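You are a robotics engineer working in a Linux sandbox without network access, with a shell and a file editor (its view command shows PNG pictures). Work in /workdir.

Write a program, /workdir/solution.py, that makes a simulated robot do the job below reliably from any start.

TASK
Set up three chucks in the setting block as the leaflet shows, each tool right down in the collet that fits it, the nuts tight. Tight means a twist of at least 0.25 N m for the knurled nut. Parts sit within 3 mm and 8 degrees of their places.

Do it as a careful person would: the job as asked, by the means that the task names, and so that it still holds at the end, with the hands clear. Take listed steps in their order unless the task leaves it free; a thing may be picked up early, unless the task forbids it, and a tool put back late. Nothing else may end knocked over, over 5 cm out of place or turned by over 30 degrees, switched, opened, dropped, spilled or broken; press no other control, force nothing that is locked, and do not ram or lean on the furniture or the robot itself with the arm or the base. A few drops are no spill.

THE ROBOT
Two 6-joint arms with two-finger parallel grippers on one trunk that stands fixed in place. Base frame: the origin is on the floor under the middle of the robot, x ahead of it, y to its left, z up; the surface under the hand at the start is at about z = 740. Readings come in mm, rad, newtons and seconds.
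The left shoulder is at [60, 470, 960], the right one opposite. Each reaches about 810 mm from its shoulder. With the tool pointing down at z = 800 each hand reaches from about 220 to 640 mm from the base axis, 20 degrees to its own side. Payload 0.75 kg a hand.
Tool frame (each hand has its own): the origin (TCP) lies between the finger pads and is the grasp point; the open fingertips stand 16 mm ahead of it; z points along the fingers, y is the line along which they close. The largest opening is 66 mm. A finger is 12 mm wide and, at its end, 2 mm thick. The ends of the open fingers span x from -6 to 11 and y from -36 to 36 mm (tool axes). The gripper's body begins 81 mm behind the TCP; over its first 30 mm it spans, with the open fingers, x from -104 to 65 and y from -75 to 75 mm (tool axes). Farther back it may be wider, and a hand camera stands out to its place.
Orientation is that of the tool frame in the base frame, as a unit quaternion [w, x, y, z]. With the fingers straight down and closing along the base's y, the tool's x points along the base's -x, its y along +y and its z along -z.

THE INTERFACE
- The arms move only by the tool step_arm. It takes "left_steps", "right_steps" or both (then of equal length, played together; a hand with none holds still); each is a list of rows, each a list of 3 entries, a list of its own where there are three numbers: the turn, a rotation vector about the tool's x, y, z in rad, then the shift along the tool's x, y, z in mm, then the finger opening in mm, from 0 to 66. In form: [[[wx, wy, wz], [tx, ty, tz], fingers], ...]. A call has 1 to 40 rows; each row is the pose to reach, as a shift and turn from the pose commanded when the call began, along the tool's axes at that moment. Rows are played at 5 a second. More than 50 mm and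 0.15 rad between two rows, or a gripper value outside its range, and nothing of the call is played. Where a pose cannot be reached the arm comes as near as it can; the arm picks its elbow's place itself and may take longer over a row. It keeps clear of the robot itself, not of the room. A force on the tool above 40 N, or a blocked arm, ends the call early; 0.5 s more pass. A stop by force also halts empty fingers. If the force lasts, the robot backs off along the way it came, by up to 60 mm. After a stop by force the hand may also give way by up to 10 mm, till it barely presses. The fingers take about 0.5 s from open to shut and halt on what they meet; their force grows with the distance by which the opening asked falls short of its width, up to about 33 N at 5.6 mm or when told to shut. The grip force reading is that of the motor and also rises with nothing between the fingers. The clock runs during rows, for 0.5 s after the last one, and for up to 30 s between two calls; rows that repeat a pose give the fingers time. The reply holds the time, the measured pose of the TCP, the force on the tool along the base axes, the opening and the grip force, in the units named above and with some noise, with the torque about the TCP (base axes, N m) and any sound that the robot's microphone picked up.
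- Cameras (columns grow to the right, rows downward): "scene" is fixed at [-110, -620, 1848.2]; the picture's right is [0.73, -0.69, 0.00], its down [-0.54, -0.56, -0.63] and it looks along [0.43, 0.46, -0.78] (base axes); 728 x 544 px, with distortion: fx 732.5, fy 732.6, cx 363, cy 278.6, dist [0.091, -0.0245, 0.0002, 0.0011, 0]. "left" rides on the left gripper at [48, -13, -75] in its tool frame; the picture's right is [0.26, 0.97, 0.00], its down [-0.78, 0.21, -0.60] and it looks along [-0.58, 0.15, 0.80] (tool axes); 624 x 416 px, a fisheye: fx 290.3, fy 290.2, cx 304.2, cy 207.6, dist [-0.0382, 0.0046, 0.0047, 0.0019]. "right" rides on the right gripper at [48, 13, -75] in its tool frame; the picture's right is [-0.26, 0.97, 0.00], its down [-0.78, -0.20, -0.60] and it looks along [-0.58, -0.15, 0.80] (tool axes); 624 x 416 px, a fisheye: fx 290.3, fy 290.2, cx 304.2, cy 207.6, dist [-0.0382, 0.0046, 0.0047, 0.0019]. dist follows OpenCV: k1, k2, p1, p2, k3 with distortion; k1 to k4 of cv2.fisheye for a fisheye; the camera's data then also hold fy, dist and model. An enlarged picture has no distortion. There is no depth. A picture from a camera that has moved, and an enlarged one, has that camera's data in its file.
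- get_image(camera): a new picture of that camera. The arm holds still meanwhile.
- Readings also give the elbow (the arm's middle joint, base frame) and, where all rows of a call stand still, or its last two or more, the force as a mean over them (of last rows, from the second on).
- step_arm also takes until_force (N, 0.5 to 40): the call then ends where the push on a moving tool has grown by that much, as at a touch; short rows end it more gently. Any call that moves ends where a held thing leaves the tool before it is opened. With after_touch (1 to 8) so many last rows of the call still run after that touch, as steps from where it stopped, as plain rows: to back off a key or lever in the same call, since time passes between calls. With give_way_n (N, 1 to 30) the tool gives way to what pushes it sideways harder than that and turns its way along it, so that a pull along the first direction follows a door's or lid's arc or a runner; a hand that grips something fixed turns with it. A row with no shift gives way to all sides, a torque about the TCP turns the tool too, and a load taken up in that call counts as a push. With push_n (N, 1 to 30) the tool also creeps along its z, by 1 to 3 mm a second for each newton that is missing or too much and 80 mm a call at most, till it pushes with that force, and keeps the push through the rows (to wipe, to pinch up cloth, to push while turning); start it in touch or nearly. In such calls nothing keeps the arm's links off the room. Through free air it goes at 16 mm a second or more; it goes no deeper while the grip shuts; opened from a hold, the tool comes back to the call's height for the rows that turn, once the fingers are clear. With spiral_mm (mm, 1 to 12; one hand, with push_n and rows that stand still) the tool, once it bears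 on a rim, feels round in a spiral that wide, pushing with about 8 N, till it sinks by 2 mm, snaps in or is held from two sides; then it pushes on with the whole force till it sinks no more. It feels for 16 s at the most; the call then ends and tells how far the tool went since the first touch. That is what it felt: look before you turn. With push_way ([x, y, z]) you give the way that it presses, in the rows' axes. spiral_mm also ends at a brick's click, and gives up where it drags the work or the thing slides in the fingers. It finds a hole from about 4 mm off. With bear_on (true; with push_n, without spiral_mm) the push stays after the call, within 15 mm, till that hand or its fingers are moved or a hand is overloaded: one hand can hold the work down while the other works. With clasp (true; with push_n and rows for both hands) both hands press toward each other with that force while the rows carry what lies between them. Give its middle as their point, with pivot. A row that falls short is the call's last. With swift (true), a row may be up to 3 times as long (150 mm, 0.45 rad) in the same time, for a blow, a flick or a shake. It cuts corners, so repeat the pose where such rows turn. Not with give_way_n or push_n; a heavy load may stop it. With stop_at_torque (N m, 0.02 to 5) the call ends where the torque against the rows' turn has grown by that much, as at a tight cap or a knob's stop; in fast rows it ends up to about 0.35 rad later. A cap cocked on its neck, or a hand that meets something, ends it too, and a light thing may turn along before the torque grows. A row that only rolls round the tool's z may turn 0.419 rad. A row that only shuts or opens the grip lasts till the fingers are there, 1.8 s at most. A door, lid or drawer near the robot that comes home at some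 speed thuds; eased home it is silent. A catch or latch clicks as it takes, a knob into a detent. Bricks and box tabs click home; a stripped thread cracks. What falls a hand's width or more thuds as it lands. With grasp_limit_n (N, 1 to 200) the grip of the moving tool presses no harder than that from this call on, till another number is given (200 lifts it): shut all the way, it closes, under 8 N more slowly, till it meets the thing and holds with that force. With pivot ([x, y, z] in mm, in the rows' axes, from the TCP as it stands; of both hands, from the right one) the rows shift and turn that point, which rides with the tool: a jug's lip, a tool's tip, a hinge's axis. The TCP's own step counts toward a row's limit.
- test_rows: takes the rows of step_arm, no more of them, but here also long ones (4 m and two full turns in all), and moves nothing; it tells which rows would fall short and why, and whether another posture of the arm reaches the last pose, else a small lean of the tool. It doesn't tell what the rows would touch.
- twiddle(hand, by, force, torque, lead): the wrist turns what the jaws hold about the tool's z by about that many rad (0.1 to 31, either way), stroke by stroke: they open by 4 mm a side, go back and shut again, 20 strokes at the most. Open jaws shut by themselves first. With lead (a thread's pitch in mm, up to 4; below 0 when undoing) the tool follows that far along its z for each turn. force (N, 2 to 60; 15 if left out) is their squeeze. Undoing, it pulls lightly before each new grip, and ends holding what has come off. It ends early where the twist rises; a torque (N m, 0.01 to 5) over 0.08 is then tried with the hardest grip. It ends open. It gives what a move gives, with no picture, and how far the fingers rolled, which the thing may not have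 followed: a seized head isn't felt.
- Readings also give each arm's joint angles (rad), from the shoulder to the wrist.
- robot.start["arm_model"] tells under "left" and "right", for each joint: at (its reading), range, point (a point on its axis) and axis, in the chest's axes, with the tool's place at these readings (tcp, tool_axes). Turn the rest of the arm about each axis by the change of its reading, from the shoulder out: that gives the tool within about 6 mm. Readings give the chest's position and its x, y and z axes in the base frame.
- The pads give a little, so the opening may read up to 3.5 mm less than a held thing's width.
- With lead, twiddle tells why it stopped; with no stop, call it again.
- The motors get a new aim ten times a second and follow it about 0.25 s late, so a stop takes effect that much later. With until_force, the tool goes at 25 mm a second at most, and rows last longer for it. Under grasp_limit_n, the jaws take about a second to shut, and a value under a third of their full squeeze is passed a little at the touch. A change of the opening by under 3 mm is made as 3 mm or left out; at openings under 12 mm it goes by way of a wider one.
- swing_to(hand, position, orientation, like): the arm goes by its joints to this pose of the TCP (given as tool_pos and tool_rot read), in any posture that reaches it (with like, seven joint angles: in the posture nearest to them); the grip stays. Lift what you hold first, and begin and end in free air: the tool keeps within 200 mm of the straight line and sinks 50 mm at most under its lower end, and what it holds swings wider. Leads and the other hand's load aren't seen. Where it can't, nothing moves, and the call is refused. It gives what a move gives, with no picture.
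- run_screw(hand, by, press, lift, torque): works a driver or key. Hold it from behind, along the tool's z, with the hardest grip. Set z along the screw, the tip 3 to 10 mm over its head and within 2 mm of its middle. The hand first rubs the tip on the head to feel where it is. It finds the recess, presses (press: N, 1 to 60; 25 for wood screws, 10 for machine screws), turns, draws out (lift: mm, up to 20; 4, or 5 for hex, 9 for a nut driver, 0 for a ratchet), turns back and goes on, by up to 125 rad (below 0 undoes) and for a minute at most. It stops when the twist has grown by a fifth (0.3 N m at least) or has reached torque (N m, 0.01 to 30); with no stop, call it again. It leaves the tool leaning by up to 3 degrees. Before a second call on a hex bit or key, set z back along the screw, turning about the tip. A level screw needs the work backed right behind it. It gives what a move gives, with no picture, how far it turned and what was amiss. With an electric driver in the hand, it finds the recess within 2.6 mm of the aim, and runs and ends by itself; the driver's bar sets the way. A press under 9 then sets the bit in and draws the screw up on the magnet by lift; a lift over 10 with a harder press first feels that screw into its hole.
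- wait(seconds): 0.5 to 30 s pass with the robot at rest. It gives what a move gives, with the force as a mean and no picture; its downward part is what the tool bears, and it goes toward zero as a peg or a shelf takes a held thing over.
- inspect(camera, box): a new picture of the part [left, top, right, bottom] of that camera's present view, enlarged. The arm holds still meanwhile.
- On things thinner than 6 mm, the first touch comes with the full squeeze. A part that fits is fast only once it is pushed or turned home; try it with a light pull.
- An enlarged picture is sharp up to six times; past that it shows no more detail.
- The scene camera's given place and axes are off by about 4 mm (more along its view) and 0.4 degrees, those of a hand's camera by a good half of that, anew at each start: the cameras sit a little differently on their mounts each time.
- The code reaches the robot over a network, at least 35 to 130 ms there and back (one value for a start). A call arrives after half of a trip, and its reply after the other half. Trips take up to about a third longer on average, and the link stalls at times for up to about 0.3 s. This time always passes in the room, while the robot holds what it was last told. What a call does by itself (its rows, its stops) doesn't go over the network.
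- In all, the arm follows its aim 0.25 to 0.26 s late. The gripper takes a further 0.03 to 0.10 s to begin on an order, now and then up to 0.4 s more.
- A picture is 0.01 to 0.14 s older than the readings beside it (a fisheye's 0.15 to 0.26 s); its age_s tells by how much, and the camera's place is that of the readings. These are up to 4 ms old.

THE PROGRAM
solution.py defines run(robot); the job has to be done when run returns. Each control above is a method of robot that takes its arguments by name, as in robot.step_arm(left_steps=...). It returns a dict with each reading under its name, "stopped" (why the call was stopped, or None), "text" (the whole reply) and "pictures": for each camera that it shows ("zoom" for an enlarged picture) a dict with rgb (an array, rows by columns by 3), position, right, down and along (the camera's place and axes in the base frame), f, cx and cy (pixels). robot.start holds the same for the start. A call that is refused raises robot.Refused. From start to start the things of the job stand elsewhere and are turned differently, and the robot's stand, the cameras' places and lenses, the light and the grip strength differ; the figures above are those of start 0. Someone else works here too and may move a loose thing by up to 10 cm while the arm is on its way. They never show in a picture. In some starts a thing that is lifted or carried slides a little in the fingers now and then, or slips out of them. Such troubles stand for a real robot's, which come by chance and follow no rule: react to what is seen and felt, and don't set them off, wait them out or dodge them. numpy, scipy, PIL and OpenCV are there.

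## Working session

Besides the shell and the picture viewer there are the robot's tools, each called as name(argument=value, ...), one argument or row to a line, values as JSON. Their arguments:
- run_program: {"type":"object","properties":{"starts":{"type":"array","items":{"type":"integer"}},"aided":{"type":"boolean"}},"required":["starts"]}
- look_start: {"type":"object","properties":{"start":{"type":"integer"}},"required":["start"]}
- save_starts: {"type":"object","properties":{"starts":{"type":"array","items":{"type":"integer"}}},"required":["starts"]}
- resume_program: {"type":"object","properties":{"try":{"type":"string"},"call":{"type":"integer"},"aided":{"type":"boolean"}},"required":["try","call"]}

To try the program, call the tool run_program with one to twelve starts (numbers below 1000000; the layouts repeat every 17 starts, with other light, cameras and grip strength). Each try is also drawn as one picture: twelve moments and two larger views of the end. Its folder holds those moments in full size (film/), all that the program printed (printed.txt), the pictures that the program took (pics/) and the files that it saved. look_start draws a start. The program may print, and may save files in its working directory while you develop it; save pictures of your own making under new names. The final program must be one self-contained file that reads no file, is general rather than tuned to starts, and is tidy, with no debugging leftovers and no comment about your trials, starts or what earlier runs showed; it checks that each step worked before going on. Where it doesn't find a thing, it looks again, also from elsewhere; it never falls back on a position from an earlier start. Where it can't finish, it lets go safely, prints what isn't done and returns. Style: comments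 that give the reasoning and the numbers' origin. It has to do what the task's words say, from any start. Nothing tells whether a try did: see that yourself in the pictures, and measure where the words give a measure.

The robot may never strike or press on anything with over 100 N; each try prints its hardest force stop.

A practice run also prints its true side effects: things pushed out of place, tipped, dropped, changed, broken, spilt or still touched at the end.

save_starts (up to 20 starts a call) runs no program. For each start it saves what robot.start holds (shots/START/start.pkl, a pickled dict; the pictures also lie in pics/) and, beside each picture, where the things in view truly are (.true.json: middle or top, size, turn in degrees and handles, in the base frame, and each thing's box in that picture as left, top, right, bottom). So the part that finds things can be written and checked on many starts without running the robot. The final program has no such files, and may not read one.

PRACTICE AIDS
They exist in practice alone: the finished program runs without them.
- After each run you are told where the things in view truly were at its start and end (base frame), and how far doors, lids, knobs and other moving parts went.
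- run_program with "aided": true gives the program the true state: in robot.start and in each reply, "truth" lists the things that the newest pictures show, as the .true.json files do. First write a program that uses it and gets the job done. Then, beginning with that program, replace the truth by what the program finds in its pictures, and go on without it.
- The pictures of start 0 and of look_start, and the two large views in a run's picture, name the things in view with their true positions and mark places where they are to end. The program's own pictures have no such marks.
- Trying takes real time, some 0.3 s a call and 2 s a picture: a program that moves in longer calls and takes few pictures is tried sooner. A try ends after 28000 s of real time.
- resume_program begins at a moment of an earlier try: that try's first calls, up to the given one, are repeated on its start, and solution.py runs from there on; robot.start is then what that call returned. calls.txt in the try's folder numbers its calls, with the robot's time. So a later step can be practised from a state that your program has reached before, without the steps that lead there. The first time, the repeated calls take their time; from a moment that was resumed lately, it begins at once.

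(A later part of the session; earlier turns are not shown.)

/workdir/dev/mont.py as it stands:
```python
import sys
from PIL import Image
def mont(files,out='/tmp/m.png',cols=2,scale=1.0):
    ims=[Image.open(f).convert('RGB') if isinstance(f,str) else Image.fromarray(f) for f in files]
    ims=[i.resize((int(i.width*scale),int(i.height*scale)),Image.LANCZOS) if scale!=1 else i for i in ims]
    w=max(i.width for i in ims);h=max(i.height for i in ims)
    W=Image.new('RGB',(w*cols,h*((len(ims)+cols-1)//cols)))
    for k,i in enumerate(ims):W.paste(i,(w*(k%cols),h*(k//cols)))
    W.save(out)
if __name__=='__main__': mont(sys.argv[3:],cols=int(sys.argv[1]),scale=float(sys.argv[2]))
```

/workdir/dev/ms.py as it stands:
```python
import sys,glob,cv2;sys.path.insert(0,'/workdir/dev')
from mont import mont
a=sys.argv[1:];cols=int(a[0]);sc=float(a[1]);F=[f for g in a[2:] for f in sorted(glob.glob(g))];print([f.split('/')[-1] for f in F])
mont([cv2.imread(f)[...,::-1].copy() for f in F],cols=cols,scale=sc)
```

```bash
cd /workdir; grep -v "lower\|reach" runs/031_start21/out.txt | cut -c1-230 | tail -n +3; ls runs/031_start21
```

```text
[52 128] grasp chuck body [500.2  310.57 773.  ] left cost 0.4 tilt 20
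[54 151] locate chuck body [-2.57  0.84 -1.57] 98 114
[54 151] yaw -21 0.146 0.145
[57 154] locate chuck body [ 0.07  0.1  -0.11] 92 109
[57 154] yaw -24 0.247 0.177
[58 157] gap 41.8 22.3
[59 157] in hand chuck body True [-0.48  0.26 -0.31  0.07 -0.01 -0.06] [-0.46  0.17 -0.3  -0.03 -0.03 -0.38] 95/104 95/103
[61 158] in hand chuck body False [ 0.05 -0.   -0.17 -0.01  0.04  0.02] [ 0.1  -0.02 -0.19 -0.02 -0.01 -0.09] 96/104 98/104
[61 158] turn cost 0.9516503377157073
[64 168] in hand chuck body False [-0.15  0.    0.   -0.    0.01  0.02] [-0.14 -0.02  0.12 -0.01 -0.09 -0.01] 94/104 98/104
[66 170] in hand chuck body False [-0.    0.01 -0.01 -0.    0.01  0.14] [-0.02  0.02 -0.14  0.    0.13  0.2 ] 94/104 97/104
[66 170] align [-0.44  0.48  0.01 -0.01  0.   -0.05] 26 37
[83 187] align [-0.12 -0.42 -0.16  0.02  0.    0.06] 31 40
[83 187] SEATED chuck body [-0.05  0.37 -0.09 -0.27  0.12 -0.  ] 93 104
[83 187] checkpoint 00
[84 187] grasp chuck body [387.64  90.57 773.  ] left cost 0.5 tilt 35
[88 193] locate chuck body [ 0.71  0.41 -0.55] 94 116
[88 193] yaw -36 0.161 0.148
[90 195] locate chuck body [ 0.04 -0.05  0.07] 89 111
[90 195] yaw -36 0.221 0.171
[92 198] gap 41.4 22.2
[93 198] in hand chuck body True [-0.05  0.23  0.18 -0.11 -0.11 -0.22] [-0.05  0.24  0.17 -0.11 -0.11 -0.2 ] 94/102 94/102
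[95 200] in hand chuck body False [-0.06  0.    0.1   0.   -0.08 -0.06] [-0.1   0.    0.16  0.02 -0.13 -0.07] 99/102 99/102
[95 200] turn cost 0.9219130257386537
[98 204] in hand chuck body False [-0.08  0.03 -0.07 -0.01  0.01 -0.07] [-0.02  0.   -0.19 -0.08  0.09 -0.13] 91/102 93/102
[100 206] in hand chuck body False [-0.03 -0.02 -0.02 -0.    0.04 -0.  ] [ 0.02 -0.04 -0.11 -0.04  0.09 -0.04] 93/102 94/102
[100 206] align [ 0.34  0.43 -0.01 -0.    0.    0.  ] 11 28
[120 227] align [ 1.07 -1.59  0.11 -0.    0.01 -0.02] 37 48
[120 227] SEATED chuck body [-0.08  0.22 -2.3   0.33  0.52  0.  ] 53 96
[120 227] checkpoint 01
[121 227] grasp chuck body [389.78 -15.35 773.  ] right cost 0.4 tilt 20
[124 236] locate chuck body [ 0.22  2.09 -1.72] 95 114
[124 236] yaw -6 0.157 0.133
[124 236] grasp chuck body [389.98 -13.37 771.26] right cost 0.4 tilt 20
[126 240] locate chuck body [-0.01 -0.26 -0.28] 105 116
[126 240] yaw 0 0.158 0.119
[128 242] locate chuck body [ 0.   -0.22  0.19] 103 110
[128 242] yaw 0 0.197 0.135
[129 244] gap 41.4 21.8
[130 244] in hand chuck body True [ 0.38 -0.23  0.03 -0.1  -0.16  0.  ] [ 1.29 -1.61  0.15  0.15  0.34  0.08] 33/101 97/98
[132 246] in hand chuck body False [ 0.32 -0.01 -0.    0.02 -0.51  0.  ] [ 0.29  0.02  0.04  0.04 -0.53  0.04] 89/100 91/100
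[132 246] turn cost 0.2545344604247201
[135 249] in hand chuck body False [-0.05  0.02 -0.05  0.02  0.05  0.03] [-0.03  0.05 -0.09  0.06  0.06  0.09] 90/100 90/100
[137 251] in hand chuck body False [-0.02 -0.01  0.03  0.01 -0.01  0.03] [-0.04  0.    0.07  0.02 -0.02  0.08] 92/100 92/100
[137 251] align [-0.95 -0.69  0.04  0.   -0.    0.04] 18 30
[160 274] align [-0.34 -0.37 -0.48 -0.02  0.01  0.05] 45 47
[160 274] SEATED chuck body [ 0.29  0.04 -0.55  0.19 -0.24  0.  ] 96 104
[160 274] checkpoint 02
[161 274] grasp small collet [340.83 176.35 760.14] left cost 0.2 tilt 25
[164 284] locate small collet [-1.38  0.18  0.11] 71 90
[164 284] bore 4.9 5 0.8109695735395664
[166 286] locate small collet [ 0.2   0.19 -0.3 ] 73 87
[167 287] gap 31.5 22.3
[168 287] in hand small collet True [-0.07  0.33  0.    0.06  0.03  0.  ] [-0.81  1.87 -0.03  0.84 -0.04 -0.  ] 39/77 65/78
[170 289] in hand small collet False [-0.06  0.06 -0.01 -0.   -0.01  0.  ] [ 0.04  0.04 -0.13 -0.26  0.04  0.  ] 63/78 64/78
[170 289] turn cost 0.032611253837290334
[174 297] in hand small collet False [-0.22 -0.01 -0.02 -0.02 -0.03  0.  ] [-0.09 -0.07 -0.2  -0.29  0.13  0.  ] 63/78 63/78
[176 299] in hand small collet False [ 0.06  0.02 -0.09 -0.02 -0.03  0.  ] [  4.57  -0.21 -32.    -0.16 -16.32   0.03] 66/77 39/73
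[176 299] align [ 0.2   0.85 -0.25 -0.02  0.03 -0.03] 65 77
[188 311] align [ 0.15  0.67  0.12 -0.06  0.01  0.15] 126 142
[188 311] SEATED small collet [-0.1  -0.    0.19  0.01 -0.27 -0.  ] 50 75
[188 311] checkpoint 10
[189 311] grasp medium collet [426.2  254.52 760.09] left cost 0.3 tilt 30
[191 318] locate medium collet [-2.65 -0.38 -0.08] 75 90
[191 318] bore 6.15 6.5 0.7743416496931642
[193 320] locate medium collet [ 0.17  0.48 -0.37] 72 90
[194 322] gap 31.5 22.0
[195 322] in hand medium collet True [-0.24  0.18  0.06  0.06 -0.    0.  ] [-0.73  2.15 -0.17  0.86 -0.23 -0.  ] 32/79 70/83
[197 324] in hand medium collet False [ 0.27 -0.01 -0.1  -0.01 -0.11 -0.  ] [ 0.61 -0.05 -0.44 -0.1  -0.03 -0.  ] 66/81 66/81
[197 324] turn cost 0.13857817584048407
[201 335] in hand medium collet False [ 0.38 -0.03  0.03 -0.    0.02 -0.  ] [ 0.67  0.01 -0.39  0.06  0.68  0.  ] 63/77 65/78
[203 337] in hand medium collet False [ 0.01  0.02 -0.07 -0.01  0.36  0.  ] [  8.03   0.33 -33.27  -0.1  -21.97  -0.  ] 63/78 33/67
[203 337] align [ 1.12  1.04 -0.29 -0.01  0.02 -0.04] 68 83
[217 351] align [ 1.02  1.07  0.13 -0.04  0.02 -0.09] 107 124
[217 351] SEATED medium collet [-0.05  0.05  0.1   0.07 -0.2   0.  ] 51 73
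[217 351] checkpoint 11
[218 351] grasp large collet [283.17  80.97 760.11] right cost 0.2 tilt 25
[221 361] locate large collet [ 3.84 -3.36 -0.  ] 0 92
[221 361] PRINT T3: the large collet is not where it was
[227 368] survey 598.0 [('setting ', 493.0, -4.0), ('chuck bo', 493.0, -4.0), ('chuck bo', 493.0, -79.0), ('chuck bo', 492.0, 71.0), ('small co', 492.0, 71.0), ('medium c', 493.0, -4.0), ('tool blo', 456.0, -227.0), ('chuck bl', 4
[228 368] bores [np.float64(7.9)]
[228 368] grasp large collet [343.04  51.27 760.04] right cost 0.2 tilt 25
[230 386] locate large collet [-0.58  1.07 -0.82] 69 94
[230 386] bore 7.9 8 0.8064630640743788
[232 388] locate large collet [ 0.17 -0.05 -0.01] 70 91
[233 390] gap 31.5 22.2
[234 390] in hand large collet True [ 0.45 -0.32  0.03  0.17 -0.2  -0.  ] [ 0.84 -0.45  0.12  0.54  0.11  0.  ] 66/85 64/82
[236 392] in hand large collet False [ 0.34 -0.13  0.2  -0.02 -0.63 -0.  ] [ 5.38  0.04 -0.14  0.03 -7.85  0.  ] 69/83 61/84
[236 392] turn cost 0.04809548391291807
[239 396] in hand large collet False [-0.03 -0.05  0.08 -0.01 -0.29 -0.  ] [ 0.01 -0.05  0.5  -0.04 -2.37 -0.  ] 68/85 66/85
[241 398] in hand large collet False [-0.09  0.01  0.09  0.   -0.1   0.  ] [ 0.17 -0.04 -0.28  0.05  0.   -0.  ] 65/85 66/85
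[241 398] align [-0.39 -0.62 -0.51  0.01 -0.01 -0.01] 66 77
[256 413] align [-0.03 -0.5  -0.21  0.02 -0.    0.13] 110 137
[256 413] SEATED large collet [ 0.07 -0.08  0.53  0.29 -0.39 -0.  ] 63 79
[256 413] checkpoint 12
[257 413] grasp edge finder [ 456.36 -226.52  790.  ] right cost 0.7 tilt 40
[260 419] locate edge finder [ 0.52  1.86 -0.84] 63 64
[262 422] locate edge finder [ 0.23  0.15 -0.54] 65 66
[263 423] gap 11.8 22.4
[264 423] in hand edge finder True [ 0.56 -0.83  0.01 -0.07 -0.03 -0.  ] [ 1.39 -1.69  0.05 -0.92 -0.03 -0.  ] 13/17 17/17
[266 425] in hand edge finder False [ 1.19  0.01 -0.03  0.03 -0.83  0.  ] [ 0.72  0.2   0.7   0.2  -1.64  0.  ] 38/38 38/38
[266 425] turn cost 0.303099185813903
[269 432] in hand edge finder False [ 0.15  0.   -0.51  0.01 -0.21 -0.  ] [ 6.38 -0.44 -5.19 -0.21 -6.22 -0.01] 27/38 39/42
[271 434] in hand edge finder False [ 0.07  0.03  0.    0.01 -0.07  0.  ] [-3.47  0.48  5.02  0.44  4.34 -0.02] 38/42 37/38
[271 434] align [-0.22  0.98 -0.12 -0.   -0.    0.02] 101 137
[293 458] align [-0.2   0.77 -0.1   0.01 -0.02  0.  ] 111 144
[293 458] SEATED edge finder [-0.14 -0.14 -2.41  0.05  0.06 -0.  ] 50 58
[293 458] PRINT T1: the edge finder is not home
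[294 458] grasp edge finder [492.71  70.88 830.59] left cost 0.2 tilt 25
[297 467] locate edge finder [-1.1   0.23  2.06] 57 59
[299 469] locate edge finder [-0.38  0.28  0.3 ] 58 61
[300 470] gap 11.9 22.3
[301 470] in hand edge finder True [-0.08  0.44 -0.02  0.02 -0.01 -0.  ] [ 0.32  1.19 -0.   -0.08 -0.02  0.  ] 6/11 11/11
[303 472] in hand edge finder False [ 1.24 -0.11 -0.16 -0.05 -0.86 -0.  ] [ 1.88 -0.14 -1.34 -0.49 -0.32  0.01] 36/36 36/36
[303 472] turn cost 1.6028364207427075e-05
[305 475] in hand edge finder False [-0.19  0.05 -0.18 -0.01 -0.09  0.  ] [ 0.32  0.07 -1.09 -0.32  0.3   0.  ] 35/37 34/36
[307 476] in hand edge finder False [ 0.05  0.02 -0.06 -0.01  0.01 -0.  ] [ 0.32  0.04 -0.52 -0.19  0.2   0.  ] 36/37 34/36
[307 476] align [-0.33  0.57 -0.13 -0.01 -0.    0.09] 113 154
[328 498] align [ 0.09  0.59  0.21 -0.03  0.    0.15] 220 302
[328 498] SEATED edge finder [-0.27  0.13 -0.96 -0.49  0.49 -0.  ] 54 59
[328 498] checkpoint 20
[329 498] grasp reamer [ 409.34 -252.99  794.  ] right cost 0.3 tilt 30
[332 507] locate reamer [ 1.14 -2.55  0.3 ] 19 28
[334 509] locate reamer [-0.05 -1.27 -0.52] 21 28
[335 510] gap 13.0 21.8
[336 510] in hand reamer True [-0.01 -0.02 -0.   -0.07  0.02  0.  ] [ 5.37 -1.2   0.   -0.06 -0.04  0.  ] 6/15 14/14
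[338 512] in hand reamer False [ 0.33 -0.16  0.18 -0.04 -0.09 -0.  ] [-1.01 -0.07  2.09  0.05  1.96 -0.01] 33/33 31/31
[338 512] turn cost 0.03989678091960111
[342 520] in hand reamer False [ 0.04  0.07 -0.33  0.01  0.11  0.  ] [ 3.04 -0.26 -5.06 -0.24 -1.93 -0.  ] 33/33 33/33
[344 521] in hand reamer False [-0.05 -0.01 -0.26 -0.    0.09 -0.  ] [ 1.49 -0.17 -2.61 -0.06  0.01 -0.  ] 31/33 33/33
[344 521] align [-0.09 -0.11 -0.21  0.01 -0.03  0.06] 121 167
[364 542] align [-0.05  0.22 -0.58 -0.02 -0.02  0.21] 209 287
[364 542] SEATED reamer [ 0.31 -0.19  9.94 -0.07 -0.21 -0.  ] 19 28
[364 542] PRINT T2: the reamer is not home
[365 542] grasp reamer [492.94  -4.68 846.94] right cost 0.3 tilt 35
[367 544] locate reamer [ 0.24  0.08 -0.37] 15 27
[369 546] locate reamer [2.63 2.79 0.55] 12 27
[370 547] gap 13.0 21.7
[371 547] in hand reamer True [ 0.    0.01  0.    0.   -0.    0.  ] [ 2.43 -0.46  0.02  0.97  0.03 -0.  ] 2/13 13/14
[373 549] in hand reamer False [-0.63 -0.1  -0.03 -0.03  0.41 -0.  ] [  1.    -0.32 -12.25  -0.28   0.2    0.  ] 27/34 33/33
[373 549] PRINT T2: the reamer has slid in the fingers
[392 568] align [-0.17 -0.09 -0.44 -0.02  0.01  0.19] 215 308
[392 568] SEATED reamer [ 0.04 -0.01 -0.23 -0.01 -0.07 -0.  ] 12 22
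[392 568] checkpoint 21
[393 568] grasp test bar [ 503.68 -198.87  788.  ] right cost 0.2 tilt 25
[396 574] locate test bar [-1.87  2.15  0.2 ] 25 37
[398 576] locate test bar [ 2.62 -0.66  0.82] 27 38
[400 578] gap 19.2 22.0
[401 578] in hand test bar True [ 0.64  0.23  0.   -0.   -0.05  0.  ] [ 1.82  0.66 -0.01  1.03  0.03 -0.  ] 12/19 12/19
[403 580] in hand test bar False [-0.03 -0.05 -0.19 -0.02  0.03  0.  ] [ 0.21 -0.12 -3.98 -0.04  0.19 -0.  ] 27/38 39/39
[403 580] turn cost 0.00044075325363397575
[406 584] in hand test bar False [-0.28  0.05  0.04  0.01  0.13 -0.  ] [-0.21  0.02 -0.13 -0.04  0.37 -0.  ] 39/39 39/39
[408 586] in hand test bar False [-0.16  0.01 -0.05 -0.    0.17  0.  ] [-0.08 -0.02 -0.22  0.01  0.38 -0.  ] 39/39 38/39
[408 586] align [ 0.29 -0.5  -0.01 -0.02  0.01  0.04] 119 160
[430 608] align [ 0.02 -0.09 -0.24  0.   -0.03 -0.01] 143 185
[430 608] SEATED test bar [-0.04  0.07 -1.21 -0.01  0.2   0.  ] 30 30
[430 608] checkpoint 22
[431 608] grasp knurled nut [280.2  -12.89 752.  ] left cost 0.3 tilt 20
[434 617] locate knurled nut [0.81 0.84 0.31] 35 45
[436 619] locate knurled nut [ 0.03  0.34 -0.32] 34 47
[437 621] gap 49.5 21.7
[438 621] in hand knurled nut True [ 0.08  0.66  0.04  0.03 -0.01  0.  ] [ 0.01  1.86  0.09  0.02 -0.14 -0.  ] 16/46 36/47
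[440 622] in hand knurled nut False [ 0.19  0.02 -0.05 -0.    0.27  0.  ] [-0.31 -0.14  0.26  0.08  1.12 -0.  ] 38/47 41/47
[440 622] turn cost 0.008004388754735728
[443 627] in hand knurled nut False [-0.16  0.03 -0.53  0.    0.45  0.  ] [-0.62 -0.06 -0.34  0.01  1.15 -0.  ] 41/47 42/47
[443 627] Traceback (most recent call last):
  File "solution.py", line 2090, in run
    else:_run(robot)
         ~~~~^^^^^^^
  File "solution.py", line 1991, in run
    job.work()
    ~~~~~~~~^^
  File "solution.py", line 1978, in work
    self.fit_next(k)
    ~~~~~~~~~~~~~^^^
  File "solution.py", line 1852, in fit_next
    arm = self.put_in(part, pose, seat, [self.block] + stack)
  File "solution.py", line 1804, in put_in
    self.insert(arm, shifted(turned, -seat.short * UP), seat, onto)
    ~~~~~~~~~~~^^^^^^^^^^^^^^^^^^^^^^^^^^^^^^^^^^^^^^^^^^^^^^^^^^^^
  File "solution.py", line 1753, in insert
    heights = [clear + 9] * (clear > seat.depth + 10) + [seat.depth + 9] * 8
              ~~~~~~~~~~~~^~~~~~~~~~~~~~~~~~~~~~~~~~~
TypeError: can't multiply sequence by non-int of type 'numpy.bool'

[443 627] real 649.2027008533478
calls.txt
cp_00.pkl
cp_01.pkl
cp_02.pkl
cp_10.pkl
cp_11.pkl
cp_12.pkl
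cp_20.pkl
cp_21.pkl
cp_22.pkl
film
film.png
log.pkl
out.txt
pics
printed.txt
s083_seated.jpg
s120_seated.jpg
s160_seated.jpg
s188_seated.jpg
s217_seated.jpg
s221_unfound.jpg
s256_seated.jpg
s293_seated.jpg
s328_seated.jpg
s364_seated.jpg
s369_unfound.jpg
s392_seated.jpg
s430_seated.jpg
solution.py
```

```bash
cd /workdir; sed -n '/checkpoint 01/,$p' runs/031_start31/out.txt | cut -c1-420 | head -60; echo; grep -E "SEATED|PRINT|GONE|relay|!!" runs/031_start32/out.txt runs/031_start33/out.txt | cut -c14-160; python3 dev/ms.py 5 .6 'runs/031_start21/s293*' 'runs/031_start21/s364*' 'runs/031_start21/s369*' 'runs/031_start21/s392*' 'runs/031_start21/s120*' 'runs/031_start32/s*unf*' 'runs/031_start33/s*unf*' 'runs/031_start31/s*unf*'
```

```text
[157 268] checkpoint 01
[158 268] grasp chuck body [ 411.14 -148.56  773.  ] right cost 0.4 tilt 20
[161 274] locate chuck body [ 0.68 -3.2  -1.2 ] 97 116
[161 274] yaw 69 0.147 0.099
[161 274] grasp chuck body [ 411.87 -151.76  771.77] right cost 0.4 tilt 20
[165 287] locate chuck body [-0.77  0.01  0.84] 99 115
[165 287] yaw 0 0.183 0.151
[167 289] locate chuck body [-0.12  0.42  0.15] 97 108
[167 289] yaw -3 0.197 0.135
[168 291] gap 41.7 31.3
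[169 291] in hand chuck body True [ 0.35 -0.08  0.   -0.07 -0.2   0.01] [ 0.85  1.16  0.44 -0.04 -0.04 -0.01] 36/98 86/94
[171 293] in hand chuck body False [-0.08  0.01  0.14 -0.   -0.03  0.21] [-0.15 -0.02  0.15 -0.05  0.03  0.24] 84/94 84/94
[171 293] turn cost 0.1360135809462062
[173 298] !! stopped in row 12 (right hand): the held thing left the tool; the commanded pose is now the measured one None
[173 298] PRINT T3: the chuck body slipped out of the fingers
[177 304] align [-0.4  -0.37  0.03 -0.   -0.   -0.01] 11 22
[177 304] SEATED chuck body [ 0.    0.14 -0.15  0.27 -0.09  0.  ] 12 103
[179 308] align [0.03 0.29 0.45 0.   0.01 0.06] 45 55
[179 308] SEATED chuck body [ 0.05 -0.   32.89 -0.16 -0.11 -0.  ] 28 106
[183 321] align [ 0.26  0.3   0.03  0.    0.   -0.02] 97 126
[183 321] SEATED chuck body [-0.05 -0.24 32.48 -0.36 -0.1   0.  ] 20 103
[188 326] survey 642.0 [('setting ', 502.0, -109.0), ('chuck bo', 502.0, -109.0), ('chuck bo', 502.0, -34.0), ('tool blo', 529.0, -298.0), ('chuck bl', 487.0, 86.0), ('edge fin', 530.0, -299.0), ('reamer', 476.0, -311.0), ('test bar', 584.0, -288.0), ('knurled ', 287.0, -336.0), ('knurled ', 289.0, -222.0), ('knurled ', 323.0, -101.0), ('large co', 282.0, -30.0), ('medium c', 337.0, 41.0), ('large co', 396.0, 12.0)]
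[191 326] bores [np.float64(6.65), np.float64(4.9), np.float64(8.4)]
[193 361] survey 642.0 [('setting ', 502.0, -109.0), ('chuck bo', 502.0, -109.0), ('chuck bo', 502.0, -34.0), ('tool blo', 529.0, -298.0), ('chuck bl', 487.0, 86.0), ('edge fin', 530.0, -299.0), ('reamer', 476.0, -311.0), ('test bar', 584.0, -288.0), ('knurled ', 287.0, -336.0), ('knurled ', 289.0, -222.0), ('knurled ', 323.0, -101.0), ('medium c', 282.0, -30.0), ('small co', 336.0, 41.0), ('large co', 396.0, 11.0)]
[195 372] survey 642.0 [('setting ', 502.0, -109.0), ('chuck bo', 502.0, -109.0), ('chuck bo', 502.0, -34.0), ('tool blo', 529.0, -298.0), ('chuck bl', 487.0, 86.0), ('edge fin', 530.0, -299.0), ('reamer', 476.0, -311.0), ('test bar', 584.0, -288.0), ('knurled ', 287.0, -336.0), ('knurled ', 289.0, -222.0), ('knurled ', 323.0, -101.0), ('medium c', 282.0, -30.0), ('small co', 336.0, 41.0), ('large co', 396.0, 11.0)]
[197 380] survey 642.0 [('setting ', 502.0, -109.0), ('chuck bo', 502.0, -109.0), ('chuck bo', 502.0, -34.0), ('tool blo', 529.0, -298.0), ('chuck bl', 487.0, 86.0), ('edge fin', 530.0, -299.0), ('reamer', 476.0, -311.0), ('test bar', 584.0, -288.0), ('knurled ', 287.0, -336.0), ('knurled ', 289.0, -222.0), ('knurled ', 323.0, -101.0), ('medium c', 282.0, -30.0), ('small co', 336.0, 41.0), ('large co', 396.0, 11.0), 
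[197 380] grasp chuck body [ 318.94 -112.69  773.  ] right cost 0.4 tilt 20
[199 388] locate chuck body [ 2.8  10.33  0.24] 16 101
[199 388] PRINT T3: the chuck body is not where it was
[205 394] survey 642.0 [('setting ', 502.0, -109.0), ('chuck bo', 502.0, -109.0), ('chuck bo', 502.0, -34.0), ('tool blo', 530.0, -298.0), ('chuck bl', 487.0, 86.0), ('edge fin', 530.0, -299.0), ('reamer', 476.0, -311.0), ('test bar', 584.0, -288.0), ('knurled ', 287.0, -336.0), ('knurled ', 289.0, -222.0), ('knurled ', 323.0, -101.0), ('large co', 282.0, -30.0), ('medium c', 337.0, 41.0), ('small co', 396.0, 12.0)]
[208 394] bores [np.float64(6.65), np.float64(4.9), np.float64(8.4)]
[210 429] survey 642.0 [('setting ', 502.0, -109.0), ('chuck bo', 502.0, -109.0), ('chuck bo', 502.0, -34.0), ('tool blo', 530.0, -298.0), ('chuck bl', 487.0, 86.0), ('edge fin', 530.0, -299.0), ('reamer', 476.0, -311.0), ('test bar', 584.0, -288.0), ('knurled ', 287.0, -336.0), ('knurled ', 289.0, -222.0), ('knurled ', 323.0, -101.0), ('medium c', 282.0, -30.0), ('small co', 336.0, 41.0), ('large co', 396.0, 11.0)]
[212 439] survey 642.0 [('setting ', 502.0, -109.0), ('chuck bo', 502.0, -109.0), ('chuck bo', 502.0, -34.0), ('tool blo', 530.0, -298.0), ('chuck bl', 487.0, 86.0), ('edge fin', 530.0, -299.0), ('reamer', 476.0, -311.0), ('test bar', 584.0, -288.0), ('knurled ', 287.0, -336.0), ('knurled ', 289.0, -222.0), ('knurled ', 323.0, -101.0), ('medium c', 282.0, -30.0), ('small co', 336.0, 41.0), ('large co', 396.0, 11.0)]
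[214 446] survey 642.0 [('setting ', 502.0, -109.0), ('chuck bo', 502.0, -109.0), ('chuck bo', 502.0, -34.0), ('tool blo', 530.0, -298.0), ('chuck bl', 487.0, 86.0), ('edge fin', 530.0, -299.0), ('reamer', 476.0, -311.0), ('test bar', 584.0, -288.0), ('knurled ', 287.0, -336.0), ('knurled ', 289.0, -222.0), ('knurled ', 323.0, -101.0), ('medium c', 282.0, -30.0), ('small co', 336.0, 41.0), ('large co', 396.0, 11.0), 
[214 446] grasp chuck body [ 319.16 -112.86  773.  ] right cost 0.4 tilt 20
[216 452] locate chuck body [ 6.23 -5.09  0.35] 35 109
[216 452] PRINT T3: the chuck body is not where it was
[222 458] survey 642.0 [('setting ', 502.0, -109.0), ('chuck bo', 502.0, -109.0), ('chuck bo', 502.0, -34.0), ('tool blo', 529.0, -298.0), ('chuck bl', 487.0, 86.0), ('edge fin', 530.0, -299.0), ('reamer', 476.0, -311.0), ('test bar', 584.0, -288.0), ('knurled ', 287.0, -336.0), ('knurled ', 289.0, -222.0), ('knurled ', 323.0, -101.0), ('large co', 282.0, -30.0), ('medium c', 337.0, 41.0), ('medium c', 396.0, 12.0)]
[225 458] bores [np.float64(6.65), np.float64(4.9), np.float64(8.4)]
[227 488] survey 642.0 [('setting ', 502.0, -109.0), ('chuck bo', 502.0, -109.0), ('chuck bo', 502.0, -34.0), ('tool blo', 529.0, -298.0), ('chuck bl', 487.0, 86.0), ('edge fin', 530.0, -299.0), ('reamer', 476.0, -311.0), ('test bar', 584.0, -288.0), ('knurled ', 287.0, -336.0), ('knurled ', 289.0, -222.0), ('knurled ', 323.0, -101.0), ('medium c', 282.0, -30.0), ('small co', 336.0, 41.0), ('large co', 396.0, 11.0), 
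[227 488] grasp chuck body [ 334.12 -120.42  760.89] right cost 1.0 tilt 30
[229 502] locate chuck body [ 1.79 11.74  0.15] 32 121
[229 502] PRINT T3: the chuck body is not where it was
[235 510] survey 642.0 [('setting ', 502.0, -109.0), ('chuck bo', 502.0, -109.0), ('chuck bo', 502.0, -34.0), ('tool blo', 529.0, -298.0), ('chuck bl', 487.0, 86.0), ('edge fin', 530.0, -299.0), ('reamer', 476.0, -311.0), ('test bar', 584.0, -288.0), ('knurled ', 287.0, -336.0), ('knurled ', 289.0, -222.0), ('knurled ', 323.0, -101.0), ('large co', 282.0, -30.0), ('medium c', 337.0, 41.0), ('medium c', 396.0, 12.0)]
[238 510] bores [np.float64(6.65), np.float64(4.9), np.float64(8.4)]
[240 539] survey 642.0 [('setting ', 502.0, -109.0), ('chuck bo', 502.0, -109.0), ('chuck bo', 502.0, -34.0), ('tool blo', 529.0, -298.0), ('chuck bl', 487.0, 86.0), ('edge fin', 530.0, -299.0), ('reamer', 476.0, -311.0), ('test bar', 584.0, -288.0), ('knurled ', 287.0, -336.0), ('knurled ', 289.0, -222.0), ('knurled ', 323.0, -101.0), ('medium c', 282.0, -30.0), ('small co', 336.0, 41.0), ('large co', 396.0, 11.0), 
[240 539] grasp chuck body [ 587.7  -161.2   760.89] right cost 1.5 tilt 55
[242 555] locate chuck body [-8.79 -7.93 -0.03] 9 109
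[242 555] PRINT T3: the chuck body is not where it was
[248 566] survey 642.0 [('setting ', 502.0, -109.0), ('chuck bo', 502.0, -109.0), ('chuck bo', 502.0, -34.0), ('tool blo', 528.0, -305.0), ('chuck bl', 487.0, 86.0), ('edge fin', 528.0, -306.0), ('reamer', 473.0, -313.0), ('test bar', 583.0, -297.0), ('knurled ', 287.0, -336.0), ('knurled ', 289.0, -222.0), ('knurled ', 323.0, -101.0), ('large co', 282.0, -30.0), ('medium c', 337.0, 41.0), ('medium c', 396.0, 12.0)]
[251 566] bores [np.float64(6.65), np.float64(4.9), np.float64(8.4)]
[253 592] survey 642.0 [('setting ', 502.0, -109.0), ('chuck bo', 502.0, -109.0), ('chuck bo', 502.0, -34.0), ('tool blo', 528.0, -305.0), ('chuck bl', 487.0, 86.0), ('edge fin', 528.0, -306.0), ('reamer', 473.0, -313.0), ('test bar', 583.0, -297.0), ('knurled ', 287.0, -336.0), ('knurled ', 289.0, -222.0), ('knurled ', 323.0, -101.0), ('medium c', 282.0, -30.0), ('small co', 336.0, 41.0), ('large co', 396.0, 11.0), 
[253 592] grasp chuck body [ 584.59 -162.82  760.89] right cost 4.4 tilt 55
[255 606] locate chuck body [-12.4  -11.54   0.04] 11 113
[255 606] PRINT T3: the chuck body is not where it was
[261 617] survey 642.0 [('setting ', 502.0, -109.0), ('chuck bo', 502.0, -109.0), ('chuck bo', 502.0, -34.0), ('tool blo', 531.0, -320.0), ('chuck bl', 487.0, 86.0), ('edge fin', 531.0, -321.0), ('reamer', 476.0, -319.0), ('test bar', 587.0, -321.0), ('knurled ', 287.0, -336.0), ('knurled ', 289.0, -222.0), ('knurled ', 323.0, -101.0), ('large co', 282.0, -30.0), ('medium c', 337.0, 41.0), ('medium c', 396.0, 12.0)]
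[264 617] bores [np.float64(6.65), np.float64(4.9), np.float64(8.4)]
[266 645] survey 642.0 [('setting ', 502.0, -109.0), ('chuck bo', 502.0, -109.0), ('chuck bo', 502.0, -34.0), ('tool blo', 531.0, -320.0), ('chuck bl', 487.0, 86.0), ('edge fin', 531.0, -321.0), ('reamer', 476.0, -319.0), ('test bar', 587.0, -321.0), ('knurled ', 287.0, -336.0), ('knurled ', 289.0, -222.0), ('knurled ', 323.0, -101.0), ('medium c', 282.0, -30.0), ('small co', 336.0, 41.0), ('large co', 396.0, 11.0), 
[266 645] grasp chuck body [ 585.91 -161.36  760.89] right cost 4.7 tilt 35
[269 662] locate chuck body [ 10.84 -10.45   0.01] 2 117

t32/out.txt:[90 179] SEATED chuck body [ 0.56  0.09 -0.08  0.31 -0.27  0.  ] 72 84
t32/out.txt:[125 218] SEATED chuck body [ 0.33  0.61  0.61 -0.01 -0.05 -0.  ] 86 103
t32/out.txt:[159 255] SEATED chuck body [ 0.33  0.07  0.43  0.03 -0.03  0.  ] 88 100
t32/out.txt:[187 287] SEATED small collet [-0.01 -0.01  1.01  0.4  -0.41  0.  ] 59 75
t32/out.txt:[217 319] SEATED medium collet [-0.05  0.04  1.19  0.02 -0.59  0.  ] 58 75
t32/out.txt:[245 350] SEATED large collet [-0.03 -0.12  2.07  0.16 -0.14  0.  ] 56 78
t32/out.txt:[289 402] SEATED edge finder [-0.04 -0.01  0.54 -0.48 -0.38  0.  ] 56 60
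t32/out.txt:[328 448] SEATED reamer [ 0.05  0.06  0.01 -0.09  0.01 -0.  ] 15 23
t32/out.txt:[360 482] SEATED test bar [ 0.04  0.07 -6.01  0.1   0.02  0.  ] 5 27
t32/out.txt:[362 485] SEATED test bar [ 0.05 -0.11 -2.35 -0.12 -0.02 -0.  ] 5 31
t32/out.txt:[364 489] SEATED test bar [-0.08  0.19  3.46  0.22  0.09 -0.  ] 14 35
t32/out.txt:[367 497] SEATED test bar [ 0.02 -0.01 -0.12 -0.04 -0.05 -0.  ] 10 33
t32/out.txt:[376 537] PRINT T3: the test bar is not where it was
t32/out.txt:[386 573] PRINT T3: the test bar is not where it was
t32/out.txt:[426 644] SEATED test bar [-0.13  0.08  0.18  0.13  0.2   0.  ] 5 21
t32/out.txt:[428 649] SEATED test bar [ 0.01  0.03 -0.36  0.06 -0.1   0.  ] 31 31
t33/out.txt:[93 190] SEATED chuck body [ 0.16  0.43 -0.12 -0.02  0.29  0.  ] 70 85
t33/out.txt:[97 201] PRINT T2: the chuck body is not where it was
t33/out.txt:[143 276] SEATED chuck body [0.03 0.42 0.04 0.12 0.06 0.  ] 79 85
t33/out.txt:[179 320] SEATED chuck body [ 0.36 -0.05  0.24  0.13  0.01 -0.  ] 81 101
t33/out.txt:[208 353] SEATED small collet [ 0.01 -0.07  0.02  0.45 -0.19  0.  ] 51 71
t33/out.txt:[238 384] SEATED medium collet [-0.03 -0.18  0.16  0.44 -0.54  0.  ] 50 74
t33/out.txt:[265 414] SEATED large collet [-0.03 -0.29  0.11  0.55  0.28  0.  ] 47 77
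t33/out.txt:[302 454] SEATED edge finder [ 0.19  0.16  1.01  0.15  0.11 -0.  ] 60 62
t33/out.txt:[339 498] SEATED reamer [ 0.2  -0.25 -0.55 -0.38 -0.26 -0.  ] 14 23
t33/out.txt:[375 536] SEATED test bar [-0.    0.21  0.8   0.85 -0.01 -0.  ] 19 31
['s293_seated.jpg', 's364_seated.jpg', 's369_unfound.jpg', 's392_seated.jpg', 's120_seated.jpg', 's376_unfound.jpg', 's386_unfound.jpg', 's097_unfound.jpg', 's199_unfound.jpg', 's216_unfound.jpg', 's229_unfound.jpg', 's242_unfound.jpg', 's255_unfound.jpg', 's269_unfound.jpg']
```

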